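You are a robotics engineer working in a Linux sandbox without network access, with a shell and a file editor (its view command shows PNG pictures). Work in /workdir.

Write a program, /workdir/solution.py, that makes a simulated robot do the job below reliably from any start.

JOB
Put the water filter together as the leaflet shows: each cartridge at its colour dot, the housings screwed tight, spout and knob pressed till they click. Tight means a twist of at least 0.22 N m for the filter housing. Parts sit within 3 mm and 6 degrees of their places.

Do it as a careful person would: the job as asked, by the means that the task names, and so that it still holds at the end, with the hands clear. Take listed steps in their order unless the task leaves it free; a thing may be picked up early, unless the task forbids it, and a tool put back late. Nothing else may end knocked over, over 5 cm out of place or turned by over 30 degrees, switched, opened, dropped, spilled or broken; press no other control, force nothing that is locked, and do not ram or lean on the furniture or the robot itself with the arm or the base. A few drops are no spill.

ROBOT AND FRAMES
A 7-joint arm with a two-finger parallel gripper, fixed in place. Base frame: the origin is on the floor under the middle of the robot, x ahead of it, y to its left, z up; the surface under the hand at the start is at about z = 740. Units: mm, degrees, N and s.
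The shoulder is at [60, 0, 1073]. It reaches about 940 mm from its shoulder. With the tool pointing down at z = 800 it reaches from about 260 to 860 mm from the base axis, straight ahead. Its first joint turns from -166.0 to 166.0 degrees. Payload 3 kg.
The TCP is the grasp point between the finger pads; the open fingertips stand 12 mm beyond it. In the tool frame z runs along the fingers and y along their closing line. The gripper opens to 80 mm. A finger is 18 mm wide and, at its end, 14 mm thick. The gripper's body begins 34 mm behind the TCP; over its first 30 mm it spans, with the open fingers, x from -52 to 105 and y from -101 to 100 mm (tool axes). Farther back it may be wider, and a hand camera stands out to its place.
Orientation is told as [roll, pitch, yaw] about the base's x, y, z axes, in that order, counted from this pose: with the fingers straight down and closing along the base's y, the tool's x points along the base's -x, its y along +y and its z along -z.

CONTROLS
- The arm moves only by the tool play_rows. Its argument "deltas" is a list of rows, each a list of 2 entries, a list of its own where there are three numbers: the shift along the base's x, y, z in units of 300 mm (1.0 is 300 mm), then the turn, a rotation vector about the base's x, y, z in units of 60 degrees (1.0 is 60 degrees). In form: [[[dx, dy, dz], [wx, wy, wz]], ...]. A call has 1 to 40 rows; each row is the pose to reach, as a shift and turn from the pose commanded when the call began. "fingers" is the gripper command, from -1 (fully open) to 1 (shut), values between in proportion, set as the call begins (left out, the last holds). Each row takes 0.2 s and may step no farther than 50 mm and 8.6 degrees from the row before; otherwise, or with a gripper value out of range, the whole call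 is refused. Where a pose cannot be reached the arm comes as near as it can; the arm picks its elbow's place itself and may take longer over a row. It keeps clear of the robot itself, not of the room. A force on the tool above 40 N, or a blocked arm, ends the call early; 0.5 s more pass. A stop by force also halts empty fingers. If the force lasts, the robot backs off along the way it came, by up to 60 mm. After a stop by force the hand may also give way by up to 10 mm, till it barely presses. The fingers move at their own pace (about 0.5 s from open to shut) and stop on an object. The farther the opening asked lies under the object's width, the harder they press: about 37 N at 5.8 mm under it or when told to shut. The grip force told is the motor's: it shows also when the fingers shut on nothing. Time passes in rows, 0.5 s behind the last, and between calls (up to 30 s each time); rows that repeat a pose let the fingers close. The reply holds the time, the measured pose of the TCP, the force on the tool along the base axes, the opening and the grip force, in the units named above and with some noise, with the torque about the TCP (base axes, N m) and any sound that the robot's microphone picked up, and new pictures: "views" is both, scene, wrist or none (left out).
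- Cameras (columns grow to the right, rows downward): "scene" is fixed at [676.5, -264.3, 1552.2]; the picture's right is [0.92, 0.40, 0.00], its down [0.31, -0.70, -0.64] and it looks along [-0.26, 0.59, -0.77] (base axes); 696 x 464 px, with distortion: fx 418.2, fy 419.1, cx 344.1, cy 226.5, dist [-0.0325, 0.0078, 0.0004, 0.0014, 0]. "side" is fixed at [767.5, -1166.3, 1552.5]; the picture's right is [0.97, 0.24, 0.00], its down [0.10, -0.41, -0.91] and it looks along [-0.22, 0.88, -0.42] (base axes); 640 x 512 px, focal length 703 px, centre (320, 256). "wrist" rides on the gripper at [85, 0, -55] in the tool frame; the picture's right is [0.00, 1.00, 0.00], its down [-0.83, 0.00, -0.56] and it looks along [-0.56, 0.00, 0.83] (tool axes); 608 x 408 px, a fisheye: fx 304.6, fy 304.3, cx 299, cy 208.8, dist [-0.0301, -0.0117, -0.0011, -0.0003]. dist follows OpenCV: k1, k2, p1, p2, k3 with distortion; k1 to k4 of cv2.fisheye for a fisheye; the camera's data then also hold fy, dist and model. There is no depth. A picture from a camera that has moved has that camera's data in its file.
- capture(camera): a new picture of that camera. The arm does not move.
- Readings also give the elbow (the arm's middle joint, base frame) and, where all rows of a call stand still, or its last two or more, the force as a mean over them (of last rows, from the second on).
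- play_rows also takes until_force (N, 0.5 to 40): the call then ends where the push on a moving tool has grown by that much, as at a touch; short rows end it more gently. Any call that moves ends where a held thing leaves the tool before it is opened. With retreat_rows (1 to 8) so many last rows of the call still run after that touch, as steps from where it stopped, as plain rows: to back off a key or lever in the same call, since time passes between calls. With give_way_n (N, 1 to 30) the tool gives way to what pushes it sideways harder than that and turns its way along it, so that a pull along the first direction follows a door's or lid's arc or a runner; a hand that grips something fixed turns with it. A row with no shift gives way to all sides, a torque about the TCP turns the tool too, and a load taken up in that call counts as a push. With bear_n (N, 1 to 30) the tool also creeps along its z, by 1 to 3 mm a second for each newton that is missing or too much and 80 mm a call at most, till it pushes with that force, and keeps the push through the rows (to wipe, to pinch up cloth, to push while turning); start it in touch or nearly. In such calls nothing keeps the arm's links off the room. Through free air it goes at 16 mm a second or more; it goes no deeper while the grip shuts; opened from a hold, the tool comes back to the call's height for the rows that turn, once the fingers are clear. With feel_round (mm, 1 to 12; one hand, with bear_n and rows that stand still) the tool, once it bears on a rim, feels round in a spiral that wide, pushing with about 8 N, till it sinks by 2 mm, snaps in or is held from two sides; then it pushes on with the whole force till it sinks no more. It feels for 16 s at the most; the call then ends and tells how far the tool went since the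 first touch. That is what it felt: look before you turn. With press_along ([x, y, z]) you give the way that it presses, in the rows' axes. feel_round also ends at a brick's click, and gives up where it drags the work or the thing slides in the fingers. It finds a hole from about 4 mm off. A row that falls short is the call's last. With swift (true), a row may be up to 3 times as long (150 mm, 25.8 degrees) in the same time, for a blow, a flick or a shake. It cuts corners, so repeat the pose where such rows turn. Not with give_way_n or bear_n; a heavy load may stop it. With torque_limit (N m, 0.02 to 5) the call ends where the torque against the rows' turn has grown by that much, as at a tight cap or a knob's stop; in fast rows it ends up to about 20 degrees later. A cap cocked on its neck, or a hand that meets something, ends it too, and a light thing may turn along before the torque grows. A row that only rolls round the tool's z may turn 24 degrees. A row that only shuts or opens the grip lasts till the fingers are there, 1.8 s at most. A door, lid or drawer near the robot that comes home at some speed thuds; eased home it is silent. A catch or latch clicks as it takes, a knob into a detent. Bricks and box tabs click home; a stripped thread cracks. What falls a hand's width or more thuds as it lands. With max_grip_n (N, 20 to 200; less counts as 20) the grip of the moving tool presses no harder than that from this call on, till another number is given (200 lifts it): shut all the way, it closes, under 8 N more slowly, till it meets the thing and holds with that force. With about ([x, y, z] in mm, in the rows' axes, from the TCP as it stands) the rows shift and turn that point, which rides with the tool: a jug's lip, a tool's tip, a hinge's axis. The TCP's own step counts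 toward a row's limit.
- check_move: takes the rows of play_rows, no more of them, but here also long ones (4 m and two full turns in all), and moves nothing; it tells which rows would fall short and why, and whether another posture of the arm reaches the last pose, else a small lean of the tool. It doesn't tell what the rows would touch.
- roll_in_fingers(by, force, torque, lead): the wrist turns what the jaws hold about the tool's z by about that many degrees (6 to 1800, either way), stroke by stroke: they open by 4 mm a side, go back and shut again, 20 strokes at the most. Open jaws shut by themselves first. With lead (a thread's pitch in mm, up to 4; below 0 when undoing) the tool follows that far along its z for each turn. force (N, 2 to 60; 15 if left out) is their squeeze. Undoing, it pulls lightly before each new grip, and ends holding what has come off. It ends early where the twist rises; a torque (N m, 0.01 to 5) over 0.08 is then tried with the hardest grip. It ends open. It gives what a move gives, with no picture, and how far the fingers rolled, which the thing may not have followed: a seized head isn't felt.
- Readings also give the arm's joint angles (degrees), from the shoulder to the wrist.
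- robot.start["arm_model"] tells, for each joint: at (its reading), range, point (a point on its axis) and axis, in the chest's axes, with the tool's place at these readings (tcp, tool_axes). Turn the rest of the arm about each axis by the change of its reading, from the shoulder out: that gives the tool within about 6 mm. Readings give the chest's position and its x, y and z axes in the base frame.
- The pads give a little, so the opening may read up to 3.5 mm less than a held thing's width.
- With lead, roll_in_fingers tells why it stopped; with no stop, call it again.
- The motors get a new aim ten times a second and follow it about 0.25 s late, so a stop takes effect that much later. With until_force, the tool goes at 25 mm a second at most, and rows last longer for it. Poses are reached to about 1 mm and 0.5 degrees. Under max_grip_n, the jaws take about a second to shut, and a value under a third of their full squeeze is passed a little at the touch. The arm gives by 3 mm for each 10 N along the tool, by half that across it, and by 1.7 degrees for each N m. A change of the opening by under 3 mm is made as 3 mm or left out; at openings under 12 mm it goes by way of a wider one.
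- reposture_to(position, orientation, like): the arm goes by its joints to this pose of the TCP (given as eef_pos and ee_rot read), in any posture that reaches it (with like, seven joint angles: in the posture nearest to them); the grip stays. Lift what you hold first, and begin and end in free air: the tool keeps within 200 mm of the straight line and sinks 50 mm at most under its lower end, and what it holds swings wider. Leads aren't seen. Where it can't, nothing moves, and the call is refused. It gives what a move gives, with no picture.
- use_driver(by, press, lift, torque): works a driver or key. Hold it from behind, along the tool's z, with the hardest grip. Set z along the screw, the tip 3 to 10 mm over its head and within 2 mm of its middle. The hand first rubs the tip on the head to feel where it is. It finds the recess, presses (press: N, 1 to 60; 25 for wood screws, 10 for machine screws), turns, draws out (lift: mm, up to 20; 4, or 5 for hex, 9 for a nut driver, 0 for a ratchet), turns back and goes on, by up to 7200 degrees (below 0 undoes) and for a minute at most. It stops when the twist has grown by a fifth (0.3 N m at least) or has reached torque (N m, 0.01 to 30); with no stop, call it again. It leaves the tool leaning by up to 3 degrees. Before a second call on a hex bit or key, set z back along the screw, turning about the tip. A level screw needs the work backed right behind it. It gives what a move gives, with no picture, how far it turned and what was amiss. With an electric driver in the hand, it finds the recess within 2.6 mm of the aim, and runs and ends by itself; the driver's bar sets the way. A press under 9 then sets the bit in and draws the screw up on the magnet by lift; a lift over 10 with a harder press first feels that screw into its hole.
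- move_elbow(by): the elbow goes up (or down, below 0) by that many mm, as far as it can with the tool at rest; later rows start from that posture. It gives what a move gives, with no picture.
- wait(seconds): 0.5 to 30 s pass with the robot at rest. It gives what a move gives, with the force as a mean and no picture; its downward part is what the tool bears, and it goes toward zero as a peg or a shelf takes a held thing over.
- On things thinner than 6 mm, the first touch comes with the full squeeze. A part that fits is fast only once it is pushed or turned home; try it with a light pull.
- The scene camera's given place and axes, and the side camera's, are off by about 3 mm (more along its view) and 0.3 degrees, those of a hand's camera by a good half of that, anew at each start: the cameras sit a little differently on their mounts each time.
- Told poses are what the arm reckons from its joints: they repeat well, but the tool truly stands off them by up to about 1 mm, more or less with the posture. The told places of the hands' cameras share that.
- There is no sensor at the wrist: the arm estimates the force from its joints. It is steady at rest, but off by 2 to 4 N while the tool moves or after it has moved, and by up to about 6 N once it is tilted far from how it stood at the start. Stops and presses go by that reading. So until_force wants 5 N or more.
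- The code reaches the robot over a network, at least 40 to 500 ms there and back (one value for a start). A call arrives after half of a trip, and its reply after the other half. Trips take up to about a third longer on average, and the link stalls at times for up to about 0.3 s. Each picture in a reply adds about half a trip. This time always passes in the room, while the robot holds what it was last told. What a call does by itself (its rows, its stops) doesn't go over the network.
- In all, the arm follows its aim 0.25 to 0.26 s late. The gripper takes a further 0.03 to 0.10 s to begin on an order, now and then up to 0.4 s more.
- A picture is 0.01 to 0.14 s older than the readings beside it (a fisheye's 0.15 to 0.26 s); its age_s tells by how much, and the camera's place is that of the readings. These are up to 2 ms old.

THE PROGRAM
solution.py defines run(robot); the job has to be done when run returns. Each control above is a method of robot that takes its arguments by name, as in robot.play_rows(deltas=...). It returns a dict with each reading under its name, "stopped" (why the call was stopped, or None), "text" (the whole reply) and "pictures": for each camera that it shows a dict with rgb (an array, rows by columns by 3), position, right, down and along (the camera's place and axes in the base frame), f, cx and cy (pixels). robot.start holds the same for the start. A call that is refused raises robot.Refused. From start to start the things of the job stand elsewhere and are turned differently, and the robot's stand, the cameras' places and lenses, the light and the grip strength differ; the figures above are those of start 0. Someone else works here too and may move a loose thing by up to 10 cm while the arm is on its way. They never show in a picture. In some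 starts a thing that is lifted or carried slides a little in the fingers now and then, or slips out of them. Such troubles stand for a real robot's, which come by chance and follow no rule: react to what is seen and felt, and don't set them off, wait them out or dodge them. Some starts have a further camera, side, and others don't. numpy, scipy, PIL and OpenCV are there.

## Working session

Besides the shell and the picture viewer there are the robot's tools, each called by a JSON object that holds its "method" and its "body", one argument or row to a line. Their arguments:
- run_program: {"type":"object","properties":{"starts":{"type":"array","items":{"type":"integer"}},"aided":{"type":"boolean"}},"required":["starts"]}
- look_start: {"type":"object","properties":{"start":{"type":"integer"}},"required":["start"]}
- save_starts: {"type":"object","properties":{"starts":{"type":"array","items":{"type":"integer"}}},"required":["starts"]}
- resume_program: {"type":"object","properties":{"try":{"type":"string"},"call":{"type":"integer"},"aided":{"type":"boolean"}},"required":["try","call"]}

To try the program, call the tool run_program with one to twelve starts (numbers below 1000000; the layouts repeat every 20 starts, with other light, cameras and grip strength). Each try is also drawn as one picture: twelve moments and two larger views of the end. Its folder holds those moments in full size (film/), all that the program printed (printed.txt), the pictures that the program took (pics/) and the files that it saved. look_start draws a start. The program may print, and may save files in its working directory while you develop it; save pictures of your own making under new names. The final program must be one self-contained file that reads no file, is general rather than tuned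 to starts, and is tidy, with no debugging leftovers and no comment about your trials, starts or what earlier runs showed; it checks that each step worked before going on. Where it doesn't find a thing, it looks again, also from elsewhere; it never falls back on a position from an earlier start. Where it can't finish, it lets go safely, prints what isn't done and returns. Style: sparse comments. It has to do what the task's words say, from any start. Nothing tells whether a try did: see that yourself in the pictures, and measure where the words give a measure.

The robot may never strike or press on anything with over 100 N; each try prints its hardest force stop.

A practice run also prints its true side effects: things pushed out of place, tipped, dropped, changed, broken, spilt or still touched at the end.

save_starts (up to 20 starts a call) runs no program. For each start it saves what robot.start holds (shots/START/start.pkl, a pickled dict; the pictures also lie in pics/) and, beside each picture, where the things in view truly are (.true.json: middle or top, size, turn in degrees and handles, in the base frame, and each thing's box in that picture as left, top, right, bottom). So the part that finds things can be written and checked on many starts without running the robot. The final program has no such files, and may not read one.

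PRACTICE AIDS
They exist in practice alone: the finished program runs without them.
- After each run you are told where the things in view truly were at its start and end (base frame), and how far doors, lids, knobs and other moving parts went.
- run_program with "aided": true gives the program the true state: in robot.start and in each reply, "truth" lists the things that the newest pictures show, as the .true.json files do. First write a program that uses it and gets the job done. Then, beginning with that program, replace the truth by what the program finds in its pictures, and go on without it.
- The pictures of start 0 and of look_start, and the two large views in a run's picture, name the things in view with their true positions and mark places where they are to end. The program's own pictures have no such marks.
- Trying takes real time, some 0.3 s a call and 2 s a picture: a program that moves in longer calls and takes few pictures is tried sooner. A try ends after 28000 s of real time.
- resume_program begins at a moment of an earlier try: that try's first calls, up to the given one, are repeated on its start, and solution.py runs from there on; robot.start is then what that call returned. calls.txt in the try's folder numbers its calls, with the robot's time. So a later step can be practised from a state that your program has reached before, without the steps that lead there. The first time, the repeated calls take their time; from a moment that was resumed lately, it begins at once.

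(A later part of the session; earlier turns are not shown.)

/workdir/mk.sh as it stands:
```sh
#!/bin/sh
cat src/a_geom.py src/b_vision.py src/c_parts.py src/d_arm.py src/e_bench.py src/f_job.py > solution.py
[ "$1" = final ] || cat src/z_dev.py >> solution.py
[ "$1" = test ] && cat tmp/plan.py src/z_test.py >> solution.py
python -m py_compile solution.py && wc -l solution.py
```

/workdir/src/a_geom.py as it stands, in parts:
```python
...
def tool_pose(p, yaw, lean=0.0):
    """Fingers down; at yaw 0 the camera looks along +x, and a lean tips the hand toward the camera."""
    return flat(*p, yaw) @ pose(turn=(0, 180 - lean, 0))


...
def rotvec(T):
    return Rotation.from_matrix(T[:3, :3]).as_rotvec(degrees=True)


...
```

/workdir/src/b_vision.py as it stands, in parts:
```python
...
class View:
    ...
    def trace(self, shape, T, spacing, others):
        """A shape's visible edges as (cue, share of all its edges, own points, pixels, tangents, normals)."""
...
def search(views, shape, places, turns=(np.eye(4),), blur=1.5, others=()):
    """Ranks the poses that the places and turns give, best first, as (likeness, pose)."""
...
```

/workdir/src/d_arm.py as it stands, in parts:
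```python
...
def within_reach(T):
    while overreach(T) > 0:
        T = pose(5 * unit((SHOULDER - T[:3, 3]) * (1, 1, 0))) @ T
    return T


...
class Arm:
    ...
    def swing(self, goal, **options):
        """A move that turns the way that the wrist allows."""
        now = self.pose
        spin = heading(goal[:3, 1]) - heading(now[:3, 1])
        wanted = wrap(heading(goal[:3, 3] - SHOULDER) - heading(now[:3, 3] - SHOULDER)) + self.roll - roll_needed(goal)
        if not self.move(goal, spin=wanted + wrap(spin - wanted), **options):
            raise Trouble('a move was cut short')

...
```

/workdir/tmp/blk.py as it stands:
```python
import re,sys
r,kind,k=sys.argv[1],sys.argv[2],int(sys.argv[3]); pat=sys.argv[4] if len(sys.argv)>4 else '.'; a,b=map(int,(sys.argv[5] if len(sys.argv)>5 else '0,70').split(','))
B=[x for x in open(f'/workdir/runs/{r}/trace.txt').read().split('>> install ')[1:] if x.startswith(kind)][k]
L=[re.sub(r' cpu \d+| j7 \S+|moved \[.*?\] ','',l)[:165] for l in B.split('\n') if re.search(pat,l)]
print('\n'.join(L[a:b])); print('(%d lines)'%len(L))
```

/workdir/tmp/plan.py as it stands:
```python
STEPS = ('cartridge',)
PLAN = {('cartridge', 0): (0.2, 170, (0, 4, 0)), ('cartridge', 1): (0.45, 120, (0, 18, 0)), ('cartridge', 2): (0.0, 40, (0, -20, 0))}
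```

```bash
cd /workdir; for r in 030_start1 030_start6; do echo == $r; grep -n "TEST DROP\|trouble in \(rearr\|take\|put\|carry\|lift\)\|>> rearrange\|>> take\|>> put_down\|FOUND .* cartridge False" runs/$r/trace.txt | cut -c1-200 | head -36; done
```

```text
== 030_start1
110:>> take sediment cartridge cpu 31
137:## TEST DROP ('cartridge', 0)
200:   FOUND sediment cartridge False ['0.98 [578.8 116.3 769.8|56.5 5.4 -171] err [2.1, -0.9, -3.2] tilt 100', '0.65 [582.8 103.3 760.3|55.4 14.0 -161] err [5.2, -6.5, -8.9] tilt 100', '0.44 [424.5 4
202:>> rearrange sediment cartridge cpu 55
203:>> take sediment cartridge cpu 55
231:!! trouble in rearrange there is no free place for the sediment cartridge
234:>> put_down cpu 56
302:   FOUND sediment cartridge False ['0.97 [578.8 116.8 770.4|56.5 4.8 -178] err [1.1, -1.0, -2.7] tilt 100', '0.63 [581.4 103.6 758.7|55.7 13.5 -161] err [3.0, -6.6, -8.0] tilt 100', '0.45 [413.7 1
304:>> rearrange sediment cartridge cpu 80
305:>> take sediment cartridge cpu 80
329:!! trouble in rearrange there is no free place for the sediment cartridge
332:>> put_down cpu 81
396:   FOUND sediment cartridge False ['0.98 [579.4 116.8 770.1|56.6 4.2 -178] err [1.8, -1.5, -3.0] tilt 100', '0.61 [582.4 101.9 758.6|55.6 13.9 -161] err [3.9, -8.0, -8.6] tilt 100', '0.54 [531.4 1
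398:>> rearrange sediment cartridge cpu 102
399:>> take sediment cartridge cpu 102
423:!! trouble in rearrange there is no free place for the sediment cartridge
426:>> put_down cpu 103
491:   FOUND sediment cartridge False ['0.97 [578.7 117.0 771.3|56.6 3.2 -178] err [1.1, -1.2, -2.1] tilt 100', '0.62 [581.4 102.0 759.6|55.7 13.2 -161] err [3.0, -7.5, -7.6] tilt 100', '0.44 [414.6 1
493:>> rearrange sediment cartridge cpu 125
494:>> take sediment cartridge cpu 125
518:!! trouble in rearrange there is no free place for the sediment cartridge
521:>> put_down cpu 126
587:   FOUND sediment cartridge False ['0.98 [578.5 117.4 771.4|56.6 2.3 -179] err [0.9, -0.6, -2.0] tilt 100', '0.55 [583.0 99.5 759.7|55.5 13.8 -167] err [4.5, -8.4, -8.9] tilt 100', '0.48 [414.2 17
589:>> rearrange sediment cartridge cpu 152
590:>> take sediment cartridge cpu 152
615:!! trouble in rearrange there is no free place for the sediment cartridge
619:>> put_down cpu 153
629:>> take carbon cartridge cpu 153
663:## TEST DROP ('cartridge', 1)
725:   FOUND sediment cartridge False ['0.97 [578.0 117.4 771.8|56.7 1.5 -179] err [1.4, -1.3, -1.6] tilt 100', '0.62 [580.7 104.4 761.6|56.3 9.8 -169] err [3.9, -7.0, -7.5] tilt 100', '0.52 [435.3 26
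737:   FOUND carbon cartridge False ['0.67 [698.7 130.5 744.7|-55.9 3.4 172] err [240.0, -26.6, -12.6] tilt 98', '0.64 [394.7 112.6 771.3|18.0 54.1 -108] err [0.4, -0.2, -1.7] tilt 98', '0.49 [443.2 1
763:   FOUND carbon cartridge False ['0.54 [418.3 109.4 757.2|0.2 57.1 87] err [8.5, -0.8, -6.7] tilt 98', '0.45 [237.6 -21.4 760.6|-1.2 57.2 -86] err [-173.5, -131.5, -10.3] tilt 98', '0.27 [696.8 12
793:   FOUND carbon cartridge False ['0.65 [700.6 129.6 748.3|-56.3 5.5 171] err [241.4, -25.6, -12.0] tilt 98', '0.64 [394.6 112.5 772.9|18.0 54.0 -108] err [0.3, -0.4, -1.0] tilt 98', '0.44 [466.4 -
817:   FOUND carbon cartridge False ['0.54 [459.5 -191.6 789.6|3.9 57.2 -95] err [52.9, -301.7, 20.7] tilt 98', '0.46 [493.8 189.4 764.3|57.2 2.6 -179] err [133.7, 31.7, -6.3] tilt 98', '0.44 [337.6 5
819:>> rearrange carbon cartridge cpu 238
820:!! trouble in rearrange the hand has no room to take the carbon cartridge
== 030_start6
137:>> take sediment cartridge cpu 34
168:## TEST DROP ('cartridge', 0)
239:   FOUND sediment cartridge False ['0.96 [344.8 256.9 759.7|55.1 15.6 14] err [-0.1, -0.5, -1.4] tilt 90', '0.55 [273.6 225.0 759.8|1.5 57.1 -82] err [-118.1, 3.9, -6.3] tilt 90', '0.54 [395.4 83.
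241:>> rearrange sediment cartridge cpu 58
242:!! trouble in rearrange the hand has no room to take the sediment cartridge
312:   FOUND sediment cartridge False ['0.96 [344.9 256.7 760.7|55.1 15.5 14] err [0.0, -0.8, -0.5] tilt 90', '0.60 [602.8 112.9 770.1|55.6 11.7 -168] err [258.4, -147.9, 1.7] tilt 90', '0.58 [275.0 2
314:>> rearrange sediment cartridge cpu 83
315:!! trouble in rearrange the hand has no room to take the sediment cartridge
383:   FOUND sediment cartridge False ['0.96 [344.8 257.0 760.4|55.1 15.6 14] err [-0.1, -0.4, -1.4] tilt 90', '0.60 [397.4 84.2 803.6|51.0 -6.5 177] err [48.9, -192.5, 19.5] tilt 90', '0.57 [274.3 22
385:>> rearrange sediment cartridge cpu 107
386:!! trouble in rearrange the hand has no room to take the sediment cartridge
456:   FOUND sediment cartridge False ['0.97 [344.9 257.0 760.0|55.1 15.6 14] err [0.0, -0.3, -1.4] tilt 90', '0.57 [274.8 226.1 762.8|0.9 57.0 -81] err [-117.4, 4.8, -4.5] tilt 90', '0.52 [387.4 80.0
458:>> rearrange sediment cartridge cpu 130
459:!! trouble in rearrange the hand has no room to take the sediment cartridge
529:   FOUND sediment cartridge False ['0.96 [345.1 256.9 759.4|55.1 15.6 14] err [0.2, -0.5, -1.9] tilt 90', '0.52 [361.8 147.1 771.9|-57.2 3.3 172] err [-81.2, -121.0, 9.9] tilt 90', '0.52 [275.1 21
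531:>> rearrange sediment cartridge cpu 151
532:!! trouble in rearrange the hand has no room to take the sediment cartridge
538:>> take carbon cartridge cpu 151
569:## TEST DROP ('cartridge', 1)
635:   FOUND sediment cartridge False ['0.94 [438.7 269.3 761.5|-56.7 8.4 170] err [-0.7, -0.3, -0.4] tilt 90', '0.88 [340.2 284.0 760.7|56.6 -8.6 -4] err [-0.4, -0.4, -0.2] tilt 90', '0.45 [356.4 140
647:   FOUND carbon cartridge False ['0.41 [332.2 168.2 770.9|30.9 48.0 -115] err [1.2, -0.9, -2.0] tilt 98', '0.40 [187.5 114.9 762.0|-1.5 57.1 -80] err [-171.8, -46.2, -10.4] tilt 98', '0.28 [303.7 
667:   FOUND carbon cartridge False ['0.54 [316.8 186.0 768.2|56.7 -6.2 177] err [8.3, -30.4, -5.6] tilt 98', '0.49 [417.1 175.3 757.1|-56.9 6.5 171] err [9.4, -30.0, -9.8] tilt 98', '0.45 [336.8 167.
697:   FOUND carbon cartridge False ['0.23 [304.4 267.2 759.4|53.8 19.8 22] err [-6.7, 73.5, -8.0] tilt 98']
719:   FOUND carbon cartridge False ['0.53 [447.4 -140.5 787.4|-0.8 57.3 -87] err [88.7, -301.5, 17.8] tilt 98', '0.53 [345.4 160.9 768.3|22.9 52.5 69] err [7.4, -4.3, -0.3] tilt 98']
768:   FOUND sediment cartridge False ['0.94 [438.7 269.4 761.6|-56.7 8.4 170] err [-0.7, -0.2, -0.1] tilt 90', '0.86 [340.1 284.2 761.3|56.7 -8.5 -4] err [-0.5, -0.3, -0.2] tilt 90', '0.49 [357.2 140
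780:   FOUND carbon cartridge False ['0.48 [330.9 169.1 772.4|31.8 47.4 -116] err [0.6, -0.5, -1.0] tilt 98', '0.28 [187.1 114.9 761.0|-1.7 57.1 -80] err [-172.3, -46.2, -11.6] tilt 98', '0.27 [303.8 
804:   FOUND carbon cartridge False ['0.58 [185.8 38.9 759.8|-0.9 57.2 -87] err [-173.0, -122.2, -12.1] tilt 98', '0.49 [304.1 271.5 761.9|56.1 -11.3 -6] err [-5.0, 50.6, -3.8] tilt 98', '0.23 [392.5 
836:   FOUND carbon cartridge False ['0.81 [181.7 -128.1 748.0|-0.6 57.0 -93] err [-176.9, -289.3, -25.9] tilt 98', '0.70 [181.6 -152.4 757.7|-0.5 56.4 -87] err [-176.8, -314.2, -20.2] tilt 98']
866:   FOUND carbon cartridge False ['0.71 [504.7 -42.5 757.6|-1.0 57.3 -86] err [145.8, -203.5, -12.1] tilt 98', '0.66 [504.0 -17.0 757.3|-0.9 57.3 93] err [145.3, -178.0, -11.4] tilt 98', '0.51 [444
884:   FOUND carbon cartridge False ['0.60 [327.6 169.3 770.8|33.3 46.4 -123] err [-1.3, -1.2, -2.5] tilt 98', '0.50 [183.6 150.7 757.0|-0.6 57.3 -93] err [-174.9, -10.3, -13.4] tilt 98', '0.44 [275.6
913:   FOUND carbon cartridge False ['0.63 [184.7 -377.1 756.9|0.7 57.3 99] err [-172.7, -538.1, -10.1] tilt 98', '0.62 [185.2 -378.9 759.4|1.1 57.2 86] err [-171.8, -539.9, -6.7] tilt 98', '0.21 [372
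940:   FOUND carbon cartridge False ['0.50 [445.7 -49.8 788.5|-1.2 57.3 -92] err [86.7, -210.8, 19.2] tilt 98', '0.39 [186.8 121.9 761.3|-0.6 57.2 -87] err [-171.7, -39.2, -10.0] tilt 98', '0.27 [184.
964:   FOUND carbon cartridge False ['0.48 [447.4 -140.2 787.5|-1.1 57.3 -86] err [88.4, -301.2, 18.4] tilt 98', '0.40 [388.2 100.7 756.9|57.2 -3.1 -2] err [80.1, -113.0, -10.1] tilt 98', '0.21 [182.9
990:   FOUND carbon cartridge False ['0.55 [182.6 -135.7 753.7|-0.0 57.3 -93] err [-175.5, -296.7, -16.2] tilt 98', '0.51 [312.0 -325.0 759.0|56.8 2.6 7] err [3.5, -533.7, -3.8] tilt 98', '0.40 [183.3
1024:   FOUND carbon cartridge False ['0.68 [507.9 90.2 758.0|-57.1 4.5 -8] err [100.1, -116.9, -13.5] tilt 98', '0.58 [505.3 -44.0 762.4|-0.9 57.2 -87] err [146.5, -205.0, -8.8] tilt 98', '0.48 [507.
1044:   FOUND carbon cartridge False ['0.61 [327.5 168.4 771.1|33.1 46.6 -123] err [-1.6, -2.0, -1.7] tilt 98', '0.46 [100.2 245.1 760.2|57.2 -1.3 -175] err [-207.9, 33.0, -11.9] tilt 98', '0.44 [414.
```

View /workdir/runs/030_start1/film.png

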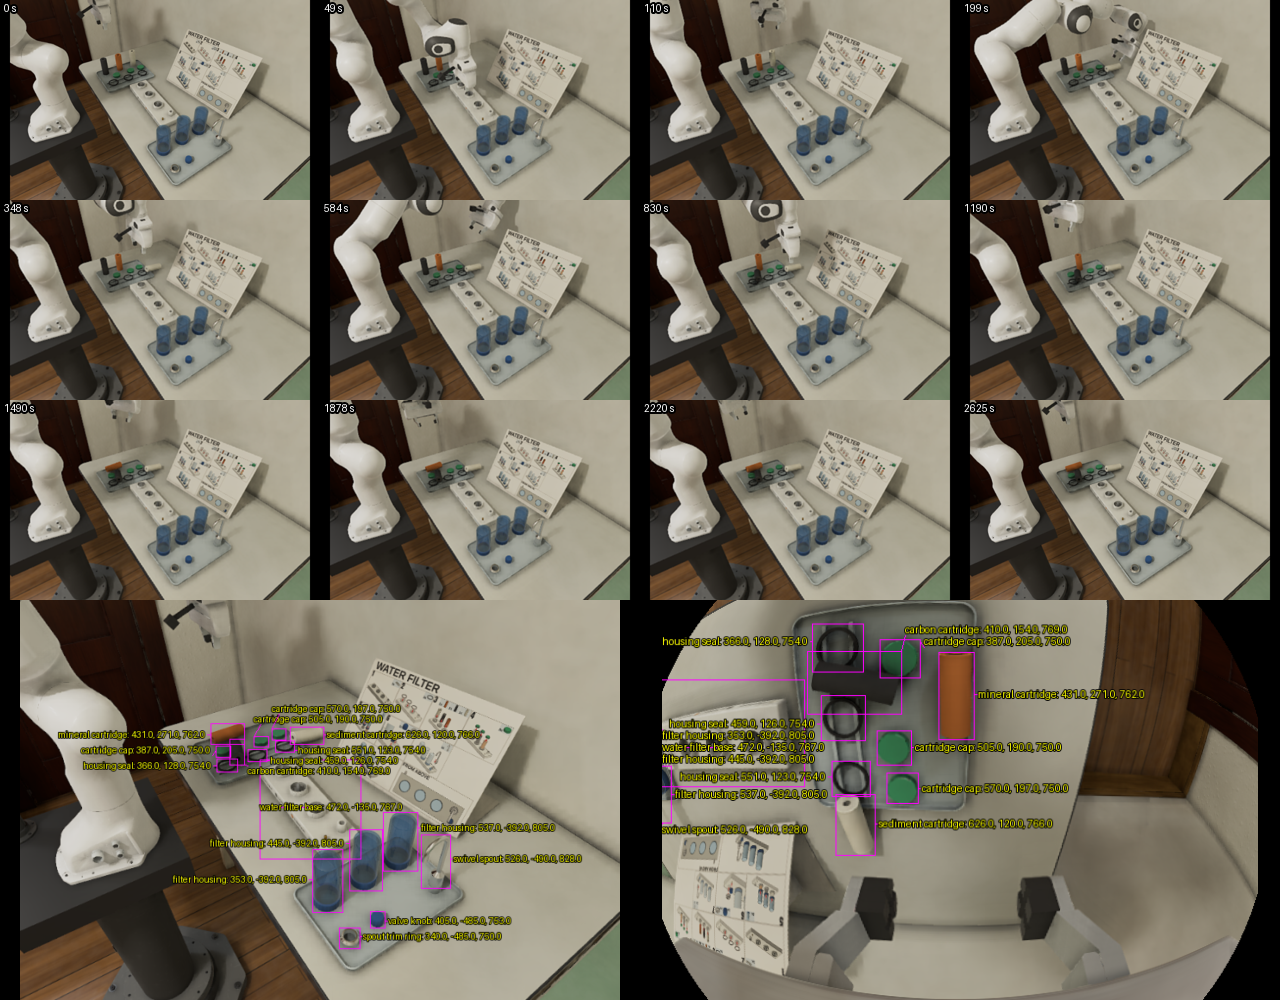

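```bash
cd /workdir && grep -n -B9 -m1 "trouble in .*refused" runs/030_start6/trace.txt | cut -c1-190; echo; for f in runs/02[0-9]_*/trace.txt; do grep -B3 -m1 "trouble in.*slipped" $f | cut -c1-150 | sed "s|^|$(basename $(dirname $f)) |" | grep -v "fit\|search"; done | head -50
```

```text
1451-   search carbon cartridge 0.59 [179.2 -126.0 753.5|-0.6 56.8 -93]
1452-   fit carbon cartridge [178.7 -128.3 751.4|0.5 56.7 -92] moved [2.4 0.5 -2.0|1.0 -1.1 0] sup 0.41 err [-178.9, -289.9, -25.0] tilt 98
1453-274 1253.9 13 {'until': 8} g52 [182.3, -111.9, 970.4] [0.1, 28.4, -89.2] F [-2.2, -0.7, 2.1] M 0.27 gap 51.8 0.1 j7 4.5
1454-275 LOOK 101 [182.3, -112.0, 970.5] [0.1, 28.4, -89.2]
1455-   search carbon cartridge 0.53 [177.2 -134.0 753.5|-0.6 56.8 -93]
1456-   fit carbon cartridge [178.1 -136.4 758.7|1.1 55.4 -92] moved [-4.9 -0.8 -3.1|7.1 -1.7 0] sup 0.37 err [-178.9, -299.0, -22.9] tilt 98
1457-276 1255.7 12 {'until': 8}  [182.3, -112.0, 970.4] [0.1, 28.4, -89.2] F [-2.2, -0.7, 2.1] M 0.26 gap 51.8 0.0 j7 4.5
1458-277 1256.7 29 {'until': 8}  [182.3, -112.0, 970.5] [0.1, 28.4, -89.2] F [-2.2, -0.7, 2.0] M 0.27 gap 51.8 0.1 j7 4.5
1459-278 1256.7 28 {'until': 8}  [182.3, -112.0, 970.5] [0.1, 28.4, -89.2] F [-2.2, -0.7, 2.0] M 0.27 gap 51.8 0.1 j7 4.5
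1460:!! trouble in take a move was refused (row 1 steps farther than a row can; nothing moved)

027_start12 >> insert seal (55.0, 0.0) cpu 40
027_start12 >> bring seal (55.0, 0.0) cpu 40
027_start12 146 330.6 10   [325.4, 477.4, 999.9] [-0.2, 0.1, 130.1] F [0.4, 0.5, -0.8] M -0.02 gap 0.0 30.3 j7 -65.8 HEARD thud STOP row 10: the held thing left t
027_start12 !! trouble in bring the part slipped out of the fingers
027_start13 >> insert housing (-35.0, 0.0) cpu 49
027_start13 >> bring housing (-35.0, 0.0) cpu 49
027_start13 516 1113.2 8   [446.3, -391.7, 965.5] [-0.2, -0.2, -35.0] F [-1.0, 1.5, -1.0] M 0.08 gap 39.0 0.1 j7 -9.4 STOP row 4: the held thing left the tool
027_start13 !! trouble in bring the part slipped out of the fingers
027_start15 >> insert seal (55.0, 0.0) cpu 40
027_start15 >> bring seal (55.0, 0.0) cpu 40
027_start15 136 340.1 10   [260.5, 553.8, 990.2] [-0.2, -0.3, 139.8] F [1.2, -0.2, 0.5] M -0.08 gap 0.0 24.5 j7 -62.8 HEARD thud STOP row 9: the held thing left t
027_start15 !! trouble in bring the part slipped out of the fingers
027_start18 >> insert seal (-125.0, 0.0) cpu 35
027_start18 >> bring seal (-125.0, 0.0) cpu 35
027_start18 39 141.6 10   [398.6, 137.6, 979.6] [0.0, 0.0, 100.2] F [-1.1, 2.4, -1.5] M -0.08 gap 0.0 29.5 j7 -80.1 HEARD thud STOP row 8: the held thing left the
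027_start18 !! trouble in bring the part slipped out of the fingers
027_start6 >> insert seal (-35.0, 0.0) cpu 34
027_start6 >> bring seal (-35.0, 0.0) cpu 34
027_start6 90 219.8 10   [417.2, 182.5, 1000.3] [0.1, 0.0, 85.3] F [-0.6, 1.2, -0.3] M 0.08 gap 0.0 24.5 j7 -64.6 HEARD thud STOP row 10: the held thing left the
027_start6 !! trouble in bring the part slipped out of the fingers
```

```bash
cd /workdir && cat tmp/ik.py | head -60; cat tmp/f1.py; grep -h "check_move" -r runs/*/calls.txt | head -3
```

```text
from off import *
def wrist(T):
    x,z=T[:3,0],T[:3,2]; flange=T[:3,3]-207*z-SHOULDER; n=unit(flange*(1,1,0))
    for _ in range(30):
        w=flange-88*n; d=norm(w)
        pitch=np.arcsin(w[2]/d)-np.arccos(np.clip((393**2+d*d-327**2)/(2*393*d),-1,1))-np.radians(12)
        f=np.cos(pitch)*unit(w*(1,1,0))+np.sin(pitch)*UP
        n=unit(n+unit(f-(f@z)*z))
    side=unit(np.cross(UP,w)); q5=np.degrees(np.arctan2(np.cross(side,unit(np.cross(z,n))*-1)@f, side@unit(np.cross(z,n))*-1))
    return d,wrap(q5+90)%180-90,np.degrees(np.arccos(f@z)),wrap(np.degrees(np.arctan2(np.cross(-n,x)@z,-n@x))+45)-45
for lean,z,rolls in ((-45,762,(-130,-110,-90,-60,0,45,70,90,110)),(45,825,(-200,-180,-150,-120,-90,-70,-50,90))):
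  for r in (280,350,450,600,700):
    print(lean,r,' '.join('%d:(%d|%d %d %d)'%(roll,*wrist(tool_pose((60+r,0,z),-roll,lean))) for roll in rolls))
from off import *
import glob,time,collections
class Fake(Bench):
    def overlook(s,point,roll=0): return s.queue.pop(0)
def bench_of(run,V):
    t=open(f'/workdir/runs/{run}/trace.txt').read(); b=Fake(None)
    def g(s): s=np.array(re.split('[ |]',s),float); return flat(*s[:3],s[5])
    b.base=g(re.search(r'mount \[.*?\] \[(.*?)\]',t)[1]); b.fixed['leaflet']=g(re.search(r'fit leaflet \[(.*?)\]',t)[1])
    for n in PACKED:
        b.fixed[n]=g(re.findall(r'fit %s \[(.*?)\]'%n,t.split('>> install')[0])[-1]); b.middle[n]=b.fixed[n][:3,3]
    return b,t
if __name__=='__main__':
  D=collections.defaultdict(list); F=collections.defaultdict(list)
  for f in sorted(glob.glob('/workdir/runs/026*')+glob.glob('/workdir/runs/027*'))[::int(sys.argv[1])]:
    run=f.split('/')[-1]; V=load(run); b,t=bench_of(run,V); t0=time.time()
    for blk in t.split('>> install')[0].split('>> scan ')[1:]:
        name=blk.split(' cpu')[0]; views=[V[int(k)] for k in re.findall(r'LOOK (\d+)',blk)[:2]]
        for upright in (True,False):
          for kind in PACKED[name]:
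            tr={tuple(T[:3,3].round(-1)):T for v in views for T in truths(v,kind)}.values()
            hits=b.find(kind,views,b.middle[name],upright); keep=[]
            for r,T in b.distinct(hits,10,0):
                e=min((T[:3,3]-U[:3,3] for U in tr),key=norm)
                if norm(e)<12 and upright:
                    D[kind].append([r,*abs(e),tilt(T)]); keep.append(T)
                    if tilt(T)>1 or norm(e)>3.5: print(run,kind,'%.2f'%r,e.round(1),tilt(T).round(1))
                else: F[kind,upright].append(r); print(run,kind,upright,'false %.2f'%r,P(T)) if r>PARTS[kind].sure-.03 else 0
            if upright:
                b.loose[kind]=keep
                if len(keep)!=PARTS[kind].count: print(run,kind,'found',len(keep))
    print(run,'%.0fs'%(time.time()-t0),flush=True)
  for k,v in D.items(): v=np.array(v); print(k,len(v),'min %.2f med %.2f'%(v[:,0].min(),np.median(v[:,0])),'max',v[:,1:].max(0).round(1),'false',np.round(sorted(F[k,True])[-3:],2),np.round(sorted(F[k,False])[-3:],2))
```

```bash
cd /workdir && cat src/a_geom.py src/b_vision.py src/c_parts.py src/d_arm.py > solution.py && cat >> solution.py <<'E'

def run(robot):
    arm = Arm(robot)
    out = open('trace.txt', 'w')
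    first = True
    for r in (270, 380, 520, 650):
        for roll in (-180, -150, -120, -90, -60, -30, 30, 60, 90):
            up = tool_pose((60 + r, 0, 1080), -roll, 0)
            arm.swing(within_reach(up))
            line = []
            for lean in (-70, -88):
                now = arm.pose
                rows = []
                for T in (tool_pose((60 + r, 0, 1000), -roll, lean), tool_pose((60 + r, 0, 825), -roll, lean)):
                    rows.append([((T[:3, 3] - now[:3, 3]) / 300).tolist(), (rotvec(T @ inv(now)) / 60).tolist()])
                rep = robot.check_move(deltas=rows)
                if first: print(rep.keys(), rep); first = False
                print(r, roll, lean, 'j7', arm.roll, {k: v for k, v in rep.items() if k not in ('pictures',)}, file=out)
    arm.swing(tool_pose((400, 0, 1080), 0, 0))
    T = tool_pose((1100, 0, 1080), 0, 0)
    now = arm.pose
    arm.rows([((k * 40, 0, 0), (0, 0, 0)) for k in range(1, 20)])
    print(arm.reply['stopped'], '|', arm.reply['text'][:600], arm.reply.keys())
E
```

```text
(no output)
```

{"method": "run_program", "body": {
  "starts": [1],
  "aided": true
}}

```text
start 1: the program ran to its end; ended at 139 s after 114 calls; force stops 0; side effects: none; picture: runs/031_start1/film.png
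truly, at the start (base frame, mm): water filter base middle [472.0, -135.0, 767.0], turned -93.0 degrees; housing seal middle [367.0, 128.0, 754.0], turned -1.0 degrees; sediment cartridge middle [554.0, 248.0, 794.0], turned -1.0 degrees; cartridge cap middle [415.0, 193.0, 750.0], turned -1.0 degrees; housing seal middle [459.0, 126.0, 754.0], turned -1.0 degrees; carbon cartridge middle [370.0, 253.0, 794.0], turned -1.0 degrees; cartridge cap middle [507.0, 190.0, 750.0], turned -1.0 degrees; housing seal middle [551.0, 123.0, 754.0], turned -1.0 degrees; mineral cartridge middle [462.0, 251.0, 794.0], turned -1.0 degrees; cartridge cap middle [576.0, 189.0, 750.0], turned -1.0 degrees; spout trim ring middle [340.0, -485.0, 750.0], turned 0.0 degrees; filter housing middle [353.0, -392.0, 805.0], turned 0.0 degrees; filter housing middle [445.0, -392.0, 805.0], turned 0.0 degrees; filter housing middle [537.0, -392.0, 805.0], turned 0.0 degrees; swivel spout middle [526.0, -490.0, 828.0], turned -90.0 degrees; valve knob middle [405.0, -485.0, 753.0], turned 0.0 degrees
truly, at the end (base frame, mm): water filter base middle [472.0, -135.0, 767.0], turned -93.0 degrees; housing seal middle [367.0, 128.0, 754.0], turned -1.0 degrees; sediment cartridge middle [554.0, 248.0, 794.0], turned -1.0 degrees; cartridge cap middle [415.0, 193.0, 750.0], turned -1.0 degrees; housing seal middle [459.0, 126.0, 754.0], turned -1.0 degrees; carbon cartridge middle [370.0, 253.0, 794.0], turned -1.0 degrees; cartridge cap middle [507.0, 190.0, 750.0], turned -1.0 degrees; housing seal middle [551.0, 123.0, 754.0], turned -1.0 degrees; mineral cartridge middle [462.0, 251.0, 794.0], turned -1.0 degrees; cartridge cap middle [576.0, 189.0, 750.0], turned -1.0 degrees; spout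 trim ring middle [340.0, -485.0, 750.0], turned 0.0 degrees; filter housing middle [353.0, -392.0, 805.0], turned 0.0 degrees; filter housing middle [445.0, -392.0, 805.0], turned 0.0 degrees; filter housing middle [537.0, -392.0, 805.0], turned 0.0 degrees; swivel spout middle [526.0, -490.0, 828.0], turned -90.0 degrees; valve knob middle [405.0, -485.0, 753.0], turned 0.0 degrees
 4.0], 'yaw': -1.0, 'tilt': 0, 'foot_top_z': [752.0, 756.0]}, {'name': 'carbon cartridge', 'centre': [370.0, 253.0, 794.0], 'size': [37.0, 37.0, 100.0], 'yaw': -1.0, 'tilt': 0, 'foot_top_z': [744.0, 844.0]}, {'name': 'cartridge cap', 'centre': [507.0, 190.0, 750.0], 'size': [44.0, 44.0, 12.0], 'yaw': -1.0, 'tilt': 0, 'foot_top_z': [744.0, 756.0]}, {'name': 'housing seal', 'centre': [551.0, 123.0, 754.0], 'size': [56.0, 56.0, 4.0], 'yaw': -1.0, 'tilt': 0, 'foot_top_z': [752.0, 756.0]}, {'name': 'mineral cartridge', 'centre': [462.0, 251.0, 794.0], 'size': [37.0, 37.0, 100.0], 'yaw': -1.0, 'tilt': 0, 'foot_top_z': [744.0, 844.0]}, {'name': 'cartridge cap', 'centre': [576.0, 189.0, 750.0], 'size': [44.0, 44.0, 12.0], 'yaw': -1.0, 'tilt': 0, 'foot_top_z': [744.0, 756.0]}, {'name': 'spout trim ring', 'centre': [340.0, -485.0, 750.0], 'size': [36.0, 36.0, 12.0], 'yaw': 0.0, 'tilt': 0, 'foot_top_z': [744.0, 756.0]}, {'name': 'filter housing', 'centre': [353.0, -392.0, 805.0], 'size': [55.0, 55.0, 123.0], 'yaw': 0.0, 'tilt': 0, 'foot_top_z': [744.0, 867.0]}, {'name': 'filter housing', 'centre': [445.0, -392.0, 805.0], 'size': [55.0, 55.0, 123.0], 'yaw': 0.0, 'tilt': 0, 'foot_top_z': [744.0, 867.0]}, {'name': 'filter housing', 'centre': [537.0, -392.0, 805.0], 'size': [55.0, 55.0, 123.0], 'yaw': 0.0, 'tilt': 0, 'foot_top_z': [744.0, 867.0]}, {'name': 'swivel spout', 'centre': [526.0, -490.0, 828.0],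 'size': [26.0, 73.0, 164.0], 'yaw': -90.0, 'tilt': 0, 'foot_top_z': [746.0, 910.0]}, {'name': 'valve knob', 'centre': [405.0, -485.0, 753.0], 'size': [26.0, 26.0, 19.0], 'yaw': 0.0, 'tilt': 0, 'foot_top_z': [744.0, 763.0]}], 'pictures': {}}
None | time: 139.2
eef_pos: [833.4, -1.0, 1079.9]
ee_rot: [0.2, -0.1, 0.3]
ft_force: [-1.7, 0.6, 2.3]
moment: [-0.1, -0.26, 0.09]
finger_gap: 79.9
grasp_force: 0.1
joint angles: [163.8, -63.4, -121.3, 30.3, -50.4, 98.7, 9.4]
elbow: [369.0, -16.0, 1175.9]
out of reach, approached as far as the arm can: row 11 (row 11: joint 1 at its end (1 is at the shoulder); short by 7.0 mm and 0.0 degrees)
joints allow a turn about the tool's z of: [100.0, -220.0]
chest position: [-0.0, 0.1, 1073.1]
chest axes: [[1.0, 0.0002, 0.0], [-0.0002, 1.0, 0.0], [0.0, 0.0, 1.0]] dict_keys(['stopped', 'text', 'time', 'eef_pos', 'ee_rot', 'ft_force', 'moment', 'finger_gap', 'grasp_force', 'joint angles', 'elbow', 'out of reach, approached as far as the arm can', "joints allow a turn about the tool's z of", 'chest position', 'chest axes', 'truth', 'pictures'])
```

```bash
cd /workdir; ./mk.sh final; head -c 900 runs/031_start1/trace.txt; echo; python - <<'E'
import re
for l in open('/workdir/runs/031_start1/trace.txt'):
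    head=l.split('{')[0]
    m=re.search(r"'text': (['\"])(.*?)\1, '",l)
    t=m.group(2) if m else ''
    t=t.split('\\n')
    print(head, ' | '.join(x[:130] for x in t if not re.match(r'(time|eef|ee_rot|ft_|moment|finger|grasp|joint angles|elbow|chest|joints allow)',x))[:170])
E
```

```text
1275 solution.py
270 -180 -70 j7 -141.5 {'stopped': None, 'text': 'would fall short: row 1, 2 (row 1: joint 2, 4 at its end (1 is at the shoulder); short by 56.0 mm and 48.0 degrees; no clear posture reaches the last pose from here; it does with the tool turned by [10.0, 0.0, 28.0] degrees about the base axes)', 'would fall short': 'row 1, 2 (row 1: joint 2, 4 at its end (1 is at the shoulder); short by 56.0 mm and 48.0 degrees; no clear posture reaches the last pose from here; it does with the tool turned by [10.0, 0.0, 28.0] degrees about the base axes)', 'truth': [{'name': 'water filter base', 'centre': [472.0, -135.0, 767.0], 'size': [340.0, 116.0, 54.0], 'yaw': -93.0, 'tilt': 0, 'foot_top_z': [740.0, 794.0]}, {'name': 'housing seal', 'centre': [367.0, 128.0, 754.0], 'size': [56.0, 56.0, 4.0], 'yaw': -1.0, 'tilt': 0, 'foot_top_z': [752.0, 756.0]}, {'name': 'sediment cartridge', 'centre': [554.0, 248.
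270 -180 -70 j7 -141.5  would fall short: row 1, 2 (row 1: joint 2, 4 at its end (1 is at the shoulder); short by 56.0 mm and 48.0 degrees; no clear postu
270 -180 -88 j7 -141.5  would fall short: row 1, 2 (row 1: joint 2, 4 at its end (1 is at the shoulder); short by 60.0 mm and 65.0 degrees; no clear postu
270 -150 -70 j7 -116.5  would fall short: row 1, 2 (row 1: joint 2, 4 at its end (1 is at the shoulder); short by 50.0 mm and 43.0 degrees; no clear postu
270 -150 -88 j7 -116.5  would fall short: row 1, 2 (row 1: joint 2, 4 at its end (1 is at the shoulder); short by 55.0 mm and 60.0 degrees; no clear postu
270 -120 -70 j7 -92.4  would fall short: row 1, 2 (row 1: the arm would meet the robot's body; short by 24.0 mm and 21.0 degrees; another posture of the 
270 -120 -88 j7 -92.4  would fall short: row 1, 2 (row 1: the arm would meet the robot's body; short by 31.0 mm and 34.0 degrees; another posture of the 
270 -90 -70 j7 -67.8  every row is in reach
270 -90 -88 j7 -67.8  every row is in reach
270 -60 -70 j7 -43.2  every row is in reach
270 -60 -88 j7 -43.2  every row is in reach
270 -30 -70 j7 -18.8  every row is in reach
270 -30 -88 j7 -18.8  every row is in reach
270 30 -70 j7 30.4  every row is in reach
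270 30 -88 j7 30.4  every row is in reach
270 60 -70 j7 54.8  every row is in reach
270 60 -88 j7 54.8  every row is in reach
270 90 -70 j7 85.5  every row is in reach
270 90 -88 j7 85.5  every row is in reach
380 -180 -70 j7 -146.6  would fall short: row 1, 2 (row 1: the arm would meet the robot's body; short by 3.0 mm and 3.0 degrees; another posture of the ar
380 -180 -88 j7 -146.6  would fall short: row 1, 2 (row 1: joint 4 at its end (1 is at the shoulder); short by 17.0 mm and 18.0 degrees; no clear posture 
380 -150 -70 j7 -120.8  every row is in reach
380 -150 -88 j7 -120.8  every row is in reach
380 -120 -70 j7 -94.5  every row is in reach
380 -120 -88 j7 -94.5  every row is in reach
380 -90 -70 j7 -69.2  every row is in reach
380 -90 -88 j7 -69.2  every row is in reach
380 -60 -70 j7 -42.2  every row is in reach
380 -60 -88 j7 -42.2  every row is in reach
380 -30 -70 j7 -15.9  every row is in reach
380 -30 -88 j7 -15.9  every row is in reach
380 30 -70 j7 37.7  every row is in reach
380 30 -88 j7 37.7  every row is in reach
380 60 -70 j7 65.5  every row is in reach
380 60 -88 j7 65.5  every row is in reach
380 90 -70 j7 92.7  every row is in reach
380 90 -88 j7 92.7  every row is in reach
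520 -180 -70 j7 -174.6  would fall short: row 2 (row 2: joint 5 at its end (1 is at the shoulder); short by 151.0 mm and 0.0 degrees; no clear posture rea
520 -180 -88 j7 -174.6  would fall short: row 1, 2 (row 1: joint 5 at its end (1 is at the shoulder); short by 13.0 mm and 14.0 degrees; another posture o
520 -150 -70 j7 -145.5  every row is in reach
520 -150 -88 j7 -145.5  every row is in reach
520 -120 -70 j7 -115.9  every row is in reach
520 -120 -88 j7 -115.9  every row is in reach
520 -90 -70 j7 -86.2  every row is in reach
520 -90 -88 j7 -86.2  every row is in reach
520 -60 -70 j7 -56.3  every row is in reach
520 -60 -88 j7 -56.3  every row is in reach
520 -30 -70 j7 -26.7  every row is in reach
520 -30 -88 j7 -26.7  every row is in reach
520 30 -70 j7 33.4  every row is in reach
520 30 -88 j7 33.4  every row is in reach
520 60 -70 j7 62.9  every row is in reach
520 60 -88 j7 62.9  every row is in reach
520 90 -70 j7 92.4  every row is in reach
520 90 -88 j7 92.4  every row is in reach
650 -180 -70 j7 -184.6  would fall short: row 2 (row 2: joint 5 at its end (1 is at the shoulder); short by 125.0 mm and 0.0 degrees; no clear posture rea
650 -180 -88 j7 -184.6  would fall short: row 1, 2 (row 1: joint 5 at its end (1 is at the shoulder); short by 12.0 mm and 13.0 degrees; another posture o
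650 -150 -70 j7 -154.8  every row is in reach
650 -150 -88 j7 -154.8  every row is in reach
650 -120 -70 j7 -125.4  every row is in reach
650 -120 -88 j7 -125.4  every row is in reach
650 -90 -70 j7 -97.1  every row is in reach
650 -90 -88 j7 -97.1  every row is in reach
650 -60 -70 j7 -67.9  every row is in reach
650 -60 -88 j7 -67.9  would fall short: row 2 (row 2: the arm is stretched; short by 120.0 mm and 0.0 degrees; no clear posture reaches the last pose fr
650 -30 -70 j7 -39.1  would fall short: row 1, 2 (row 1: the arm is stretched; short by 33.0 mm and 29.0 degrees; no clear posture reaches the last pose
650 -30 -88 j7 -39.1  would fall short: row 1, 2 (row 1: the arm is stretched; short by 43.0 mm and 47.0 degrees; no clear posture reaches the last pose
650 30 -70 j7 18.0  would fall short: row 1, 2 (row 1: the arm is stretched; short by 33.0 mm and 29.0 degrees; no clear posture reaches the last pose
650 30 -88 j7 18.0  would fall short: row 1, 2 (row 1: the arm is stretched; short by 43.0 mm and 48.0 degrees; no clear posture reaches the last pose
650 60 -70 j7 46.2  every row is in reach
650 60 -88 j7 46.2  would fall short: row 2 (row 2: the arm is stretched; short by 120.0 mm and 0.0 degrees; no clear posture reaches the last pose fr
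650 90 -70 j7 74.4  every row is in reach
650 90 -88 j7 74.4  every row is in reach
```

```bash
cd /workdir && head -5 runs/029_start14/calls.txt | cut -c1-200; grep -c "reach" runs/02[6-9]*/calls.txt | grep -v ":0"; grep -h "reach" runs/030*/calls.txt | head -3 | cut -c1-200; python tmp/blk.py 030_start6 mineral 0 '>>|^[0-9]+ [0-9]|TEST' 20,75 | cut -c1-150
```

```text
1 3.3 s play_rows
2 4.2 s play_rows
3 7.4 s play_rows
4 8.4 s play_rows
5 11.6 s play_rows
>> find_base
398 1776.0 9   [397.5, 311.6, 1069.5] [0.0, -20.0, 45.0] F [-0.7, -1.1, -0.2] M 0.07 gap 79.9 0.1
399 1779.8 16  g80 [473.1, -87.4, 1075.8] [0.3, 19.8, -11.8] F [-0.7, 1.4, 1.3] M 0.06 gap 79.9 0.0
>> inspect mineral cartridge (55.0, 0.0)
401 1784.2 7  g80 [449.9, -138.4, 1000.4] [0.0, 0.4, -18.5] F [1.0, 0.8, 0.3] M 0.07 gap 79.9 0.1
402 1788.0 7 {'until': 8}  [450.1, -137.9, 924.0] [0.0, 0.1, -18.9] F [-1.8, 0.1, 1.2] M 0.14 gap 79.9 0.1
>> scan cartridge tray
404 1791.1 8   [450.3, -137.4, 1070.4] [-0.1, -0.1, -18.9] F [-1.3, 0.0, 1.3] M 0.01 gap 79.9 0.0
405 1794.3 13  g80 [415.2, 248.7, 1074.9] [0.1, 19.9, 34.9] F [-1.3, -0.9, 1.9] M 0.03 gap 79.9 0.0
407 1798.8 15  g80 [380.4, 255.0, 1075.3] [-0.2, 20.2, 125.0] F [-0.8, 1.1, 0.5] M -0.19 gap 79.9 0.0
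409 1833.0 14  g80 [416.4, 329.6, 1074.7] [0.0, 19.6, 42.8] F [-0.3, -0.1, 0.8] M 0.01 gap 79.9 0.1
411 1837.5 15  g80 [380.7, 330.3, 1074.4] [-0.1, 20.2, 132.7] F [0.2, 0.8, 0.9] M -0.17 gap 79.9 0.0
413 1870.0 13  g80 [399.2, 272.5, 1075.7] [-0.2, 20.0, 44.9] F [-1.1, 0.2, 1.7] M -0.08 gap 79.9 0.1
414 1873.0 12  g80 [415.1, 221.5, 1074.5] [0.2, 20.2, -34.9] F [-1.1, 0.6, 0.2] M 0.08 gap 79.9 0.0
416 1877.6 16  g80 [392.9, 227.7, 1075.1] [0.4, 20.0, 75.2] F [0.9, 0.1, 0.5] M -0.01 gap 79.9 0.0
417 1881.4 16  g80 [370.1, 232.1, 1074.2] [-0.2, 20.1, -174.8] F [0.1, -0.3, 0.8] M -0.03 gap 79.9 0.0
419 1916.1 16  g80 [395.7, 267.6, 1074.5] [-0.2, 20.0, 74.8] F [0.4, -0.4, 1.3] M 0.05 gap 79.9 0.1
420 1919.7 15  g80 [420.6, 301.1, 1075.4] [0.1, 20.1, -27.2] F [-1.1, -0.2, 0.6] M 0.19 gap 79.9 0.0
422 1924.3 16  g80 [396.7, 303.1, 1075.5] [0.1, 19.9, 82.8] F [0.7, 0.5, 2.6] M -0.04 gap 79.9 0.0
423 1928.2 16  g80 [373.0, 306.7, 1074.9] [-0.1, 20.0, -167.3] F [0.1, -0.9, 1.7] M 0.08 gap 79.9 0.1
>> pick mineral cartridge
>> rearrange mineral cartridge
>> take mineral cartridge
425 1964.4 24  g80 [419.8, 331.9, 999.8] [0.0, 62.1, 69.2] F [-1.3, 1.1, 2.2] M -0.05 gap 79.9 0.1
427 1972.1 11 {'until': 8} g52 [418.4, 332.2, 853.5] [0.0, 62.1, 69.3] F [0.7, 0.8, 2.8] M -0.22 gap 51.8 0.1
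429 1974.8 2 {'until': 8}  [418.9, 332.6, 836.2] [-0.1, 61.4, 69.2] F [1.4, 1.1, 2.5] M -0.29 gap 51.8 0.0
430 1979.2 19 {'until': 8}  [418.8, 332.3, 771.9] [-0.2, 60.7, 69.1] F [-0.2, 0.5, 2.9] M -0.22 gap 51.8 0.0
431 1981.2 6  g0 [418.7, 332.3, 771.9] [-0.1, 60.7, 69.1] F [-0.2, 0.5, 3.1] M -0.21 gap 35.6 33.0
>> lift
432 1983.4 8   [418.8, 332.1, 797.2] [-0.1, 60.7, 69.1] F [0.4, 0.8, 0.6] M -0.4 gap 35.6 32.9
>> put_down
>> carry
434 1987.8 9   [418.4, 332.0, 1004.4] [-0.2, 60.7, 69.1] F [0.0, 0.9, -0.6] M -0.27 gap 35.6 33.0
435 1993.6 26   [478.0, 290.2, 1005.5] [0.3, -55.5, 130.0] F [0.1, 0.5, -0.9] M 0.54 gap 35.6 33.1
436 2000.3 11 {'until': 8}  [477.4, 291.5, 857.8] [0.4, -55.4, 129.5] F [-2.9, -1.2, -0.5] M 0.27 gap 35.6 32.8
437 2004.8 19 {'until': 6}  [478.2, 290.6, 828.9] [0.2, -55.1, 129.7] F [-0.4, -1.0, 1.0] M 0.36 gap 35.6 32.9 STOP row 19: touch
438 2006.1 3 {'until': 6}  [478.3, 290.4, 828.9] [0.2, -55.1, 129.7] F [-0.4, -0.7, 1.0] M 0.35 gap 35.6 33.0 STOP row 3: touch
439 2007.5 3  g45.5 [478.3, 290.4, 828.9] [0.2, -55.1, 129.7] F [-0.3, -0.5, 0.7] M 0.34 gap 45.4 0.1
>> take mineral cartridge
440 2009.9 8   [478.1, 290.1, 1000.1] [0.2, -55.0, 129.7] F [-0.4, -0.6, 0.2] M 0.36 gap 45.4 0.0
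441 2014.9 22  g80 [473.7, 294.5, 1000.0] [-0.1, -0.2, 35.0] F [0.3, -0.8, 0.4] M 0.07 gap 79.6 0.1
443 2021.5 10 {'until': 8} g52 [472.9, 294.8, 879.3] [-0.1, -0.2, 35.1] F [-0.9, 1.0, 2.4] M 0.15 gap 51.5 0.2
445 2024.1 2 {'until': 8}  [476.2, 294.9, 859.6] [0.0, 0.3, 35.0] F [-1.4, 0.5, 2.4] M 0.16 gap 51.5 0.1
446 2027.1 12 {'until': 8}  [475.8, 293.6, 824.5] [0.3, -0.1, 35.0] F [-1.7, 0.0, 1.8] M 0.13 gap 51.5 0.1
447 2028.1 2   [475.5, 294.4, 823.5] [0.3, -0.1, 35.0] F [-1.7, 0.0, 1.5] M 0.15 gap 51.5 0.1
448 2030.1 6  g0 [475.6, 294.4, 823.6] [0.3, -0.1, 35.0] F [-1.8, 0.2, 1.5] M 0.16 gap 36.4 33.0
>> lift
449 2032.3 8   [475.1, 294.2, 849.2] [0.3, -0.1, 35.0] F [-0.9, -0.1, -1.5] M 0.05 gap 36.4 33.1
>> insert mineral cartridge (55.0, 0.0)
>> bring mineral cartridge (55.0, 0.0)
>> carry
450 2034.7 8   [474.9, 293.3, 1005.0] [0.2, -0.1, 35.0] F [-1.0, 0.0, -1.0] M 0.08 gap 36.4 32.8
451 2037.9 13   [450.5, -137.3, 1004.7] [0.4, 0.0, -19.0] F [-1.1, -0.1, 0.6] M 0.03 gap 36.4 33.1
453 2043.5 8 {'until': 8}  [450.3, -137.5, 909.7] [0.0, -0.3, -18.5] F [0.3, -1.3, 1.1] M 0.08 gap 36.4 33.5
455 2046.5 3 {'until': 8}  [449.4, -137.4, 879.1] [0.1, -0.3, -19.0] F [-1.6, 0.3, -0.5] M 0.11 gap 36.4 32.9
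(112 lines)
```

{"method": "run_program", "body": {
  "starts": [101,107]
}}

```text
start 101: the program ran to its end; ended at 1762 s after 785 calls; force stops 2, the hardest at 40 N; side effects: none; picture: runs/032_start101/film.png
truly, at the start (base frame, mm): water filter base middle [472.0, -135.0, 767.0], turned -93.0 degrees; housing seal middle [367.0, 128.0, 754.0], turned -1.0 degrees; sediment cartridge middle [554.0, 248.0, 794.0], turned -1.0 degrees; cartridge cap middle [415.0, 193.0, 750.0], turned -1.0 degrees; housing seal middle [459.0, 126.0, 754.0], turned -1.0 degrees; carbon cartridge middle [370.0, 253.0, 794.0], turned -1.0 degrees; cartridge cap middle [507.0, 190.0, 750.0], turned -1.0 degrees; housing seal middle [551.0, 123.0, 754.0], turned -1.0 degrees; mineral cartridge middle [462.0, 251.0, 794.0], turned -1.0 degrees; cartridge cap middle [576.0, 189.0, 750.0], turned -1.0 degrees; spout trim ring middle [340.0, -485.0, 750.0], turned 0.0 degrees; filter housing middle [353.0, -392.0, 805.0], turned 0.0 degrees; filter housing middle [445.0, -392.0, 805.0], turned 0.0 degrees; filter housing middle [537.0, -392.0, 805.0], turned 0.0 degrees; swivel spout middle [526.0, -490.0, 828.0], turned -90.0 degrees; valve knob middle [405.0, -485.0, 753.0], turned 0.0 degrees
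truly, at the end (base frame, mm): water filter base middle [469.0, -138.0, 767.0], turned -94.0 degrees; housing seal middle [470.0, -12.0, 772.0], turned -72.0 degrees; sediment cartridge middle [469.0, -13.0, 820.0], turned -50.0 degrees; cartridge cap middle [469.0, -13.0, 867.0], turned -81.0 degrees; housing seal middle [464.0, -102.0, 772.0], turned -106.0 degrees; carbon cartridge middle [464.0, -102.0, 820.0], turned -86.0 degrees; cartridge cap middle [463.0, -102.0, 867.0], turned -65.0 degrees; housing seal middle [458.0, -192.0, 772.0], turned -142.0 degrees; mineral cartridge middle [458.0, -192.0, 820.0], turned -80.0 degrees; cartridge cap middle [457.0, -192.0, 867.0], turned -16.0 degrees; spout trim ring middle [472.0, -273.0, 776.0], turned 147.0 degrees; filter housing middle [469.0, -12.0, 835.0], turned 38.0 degrees; filter housing middle [463.0, -102.0, 835.0], turned -17.0 degrees; filter housing middle [457.0, -192.0, 835.0], turned 8.0 degrees; swivel spout middle [449.0, -271.0, 858.0], turned -94.0 degrees; valve knob middle [425.0, -278.0, 780.0], turned 97.0 degrees
Trying the seal again: the part slipped out of the fingers.
Trying the seal again: the hand met something on the way down.
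Trying the seal again: the hand met something on the way down.
Trying the seal again: the hand met something on the way down.
The water filter is put together.

start 107: the program ran to its end; ended at 1562 s after 734 calls; force stops 0; side effects: none; picture: runs/032_start107/film.png
truly, at the start (base frame, mm): water filter base middle [408.0, 360.0, 767.0], turned -48.0 degrees; housing seal middle [92.0, 468.0, 754.0], turned 36.0 degrees; sediment cartridge middle [169.0, 677.0, 794.0], turned 36.0 degrees; cartridge cap middle [91.0, 549.0, 750.0], turned 36.0 degrees; housing seal middle [167.0, 522.0, 754.0], turned 36.0 degrees; carbon cartridge middle [19.0, 570.0, 794.0], turned 36.0 degrees; cartridge cap middle [166.0, 602.0, 750.0], turned 36.0 degrees; housing seal middle [241.0, 576.0, 754.0], turned 36.0 degrees; mineral cartridge middle [94.0, 624.0, 794.0], turned 36.0 degrees; cartridge cap middle [222.0, 643.0, 750.0], turned 36.0 degrees; spout trim ring middle [548.0, 4.0, 750.0], turned 45.0 degrees; filter housing middle [491.0, 78.0, 805.0], turned 45.0 degrees; filter housing middle [556.0, 144.0, 805.0], turned 45.0 degrees; filter housing middle [622.0, 209.0, 805.0], turned 45.0 degrees; swivel spout middle [683.0, 132.0, 828.0], turned -45.0 degrees; valve knob middle [594.0, 49.0, 753.0], turned 45.0 degrees
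truly, at the end (base frame, mm): water filter base middle [407.0, 362.0, 767.0], turned -48.0 degrees; housing seal middle [318.0, 450.0, 772.0], turned -14.0 degrees; sediment cartridge middle [318.0, 451.0, 820.0], turned 17.0 degrees; cartridge cap middle [319.0, 451.0, 867.0], turned -7.0 degrees; housing seal middle [378.0, 384.0, 772.0], turned -26.0 degrees; carbon cartridge middle [378.0, 383.0, 820.0], turned 51.0 degrees; cartridge cap middle [379.0, 384.0, 867.0], turned -18.0 degrees; housing seal middle [439.0, 316.0, 772.0], turned -78.0 degrees; mineral cartridge middle [439.0, 316.0, 820.0], turned -52.0 degrees; cartridge cap middle [439.0, 316.0, 867.0], turned 33.0 degrees; spout trim ring middle [506.0, 270.0, 776.0], turned 178.0 degrees; filter housing middle [317.0, 450.0, 835.0], turned 81.0 degrees; filter housing middle [378.0, 383.0, 835.0], turned 103.0 degrees; filter housing middle [438.0, 316.0, 835.0], turned 141.0 degrees; swivel spout middle [488.0, 254.0, 858.0], turned -48.0 degrees; valve knob middle [476.0, 232.0, 780.0], turned 142.0 degrees
The water filter is put together.
```

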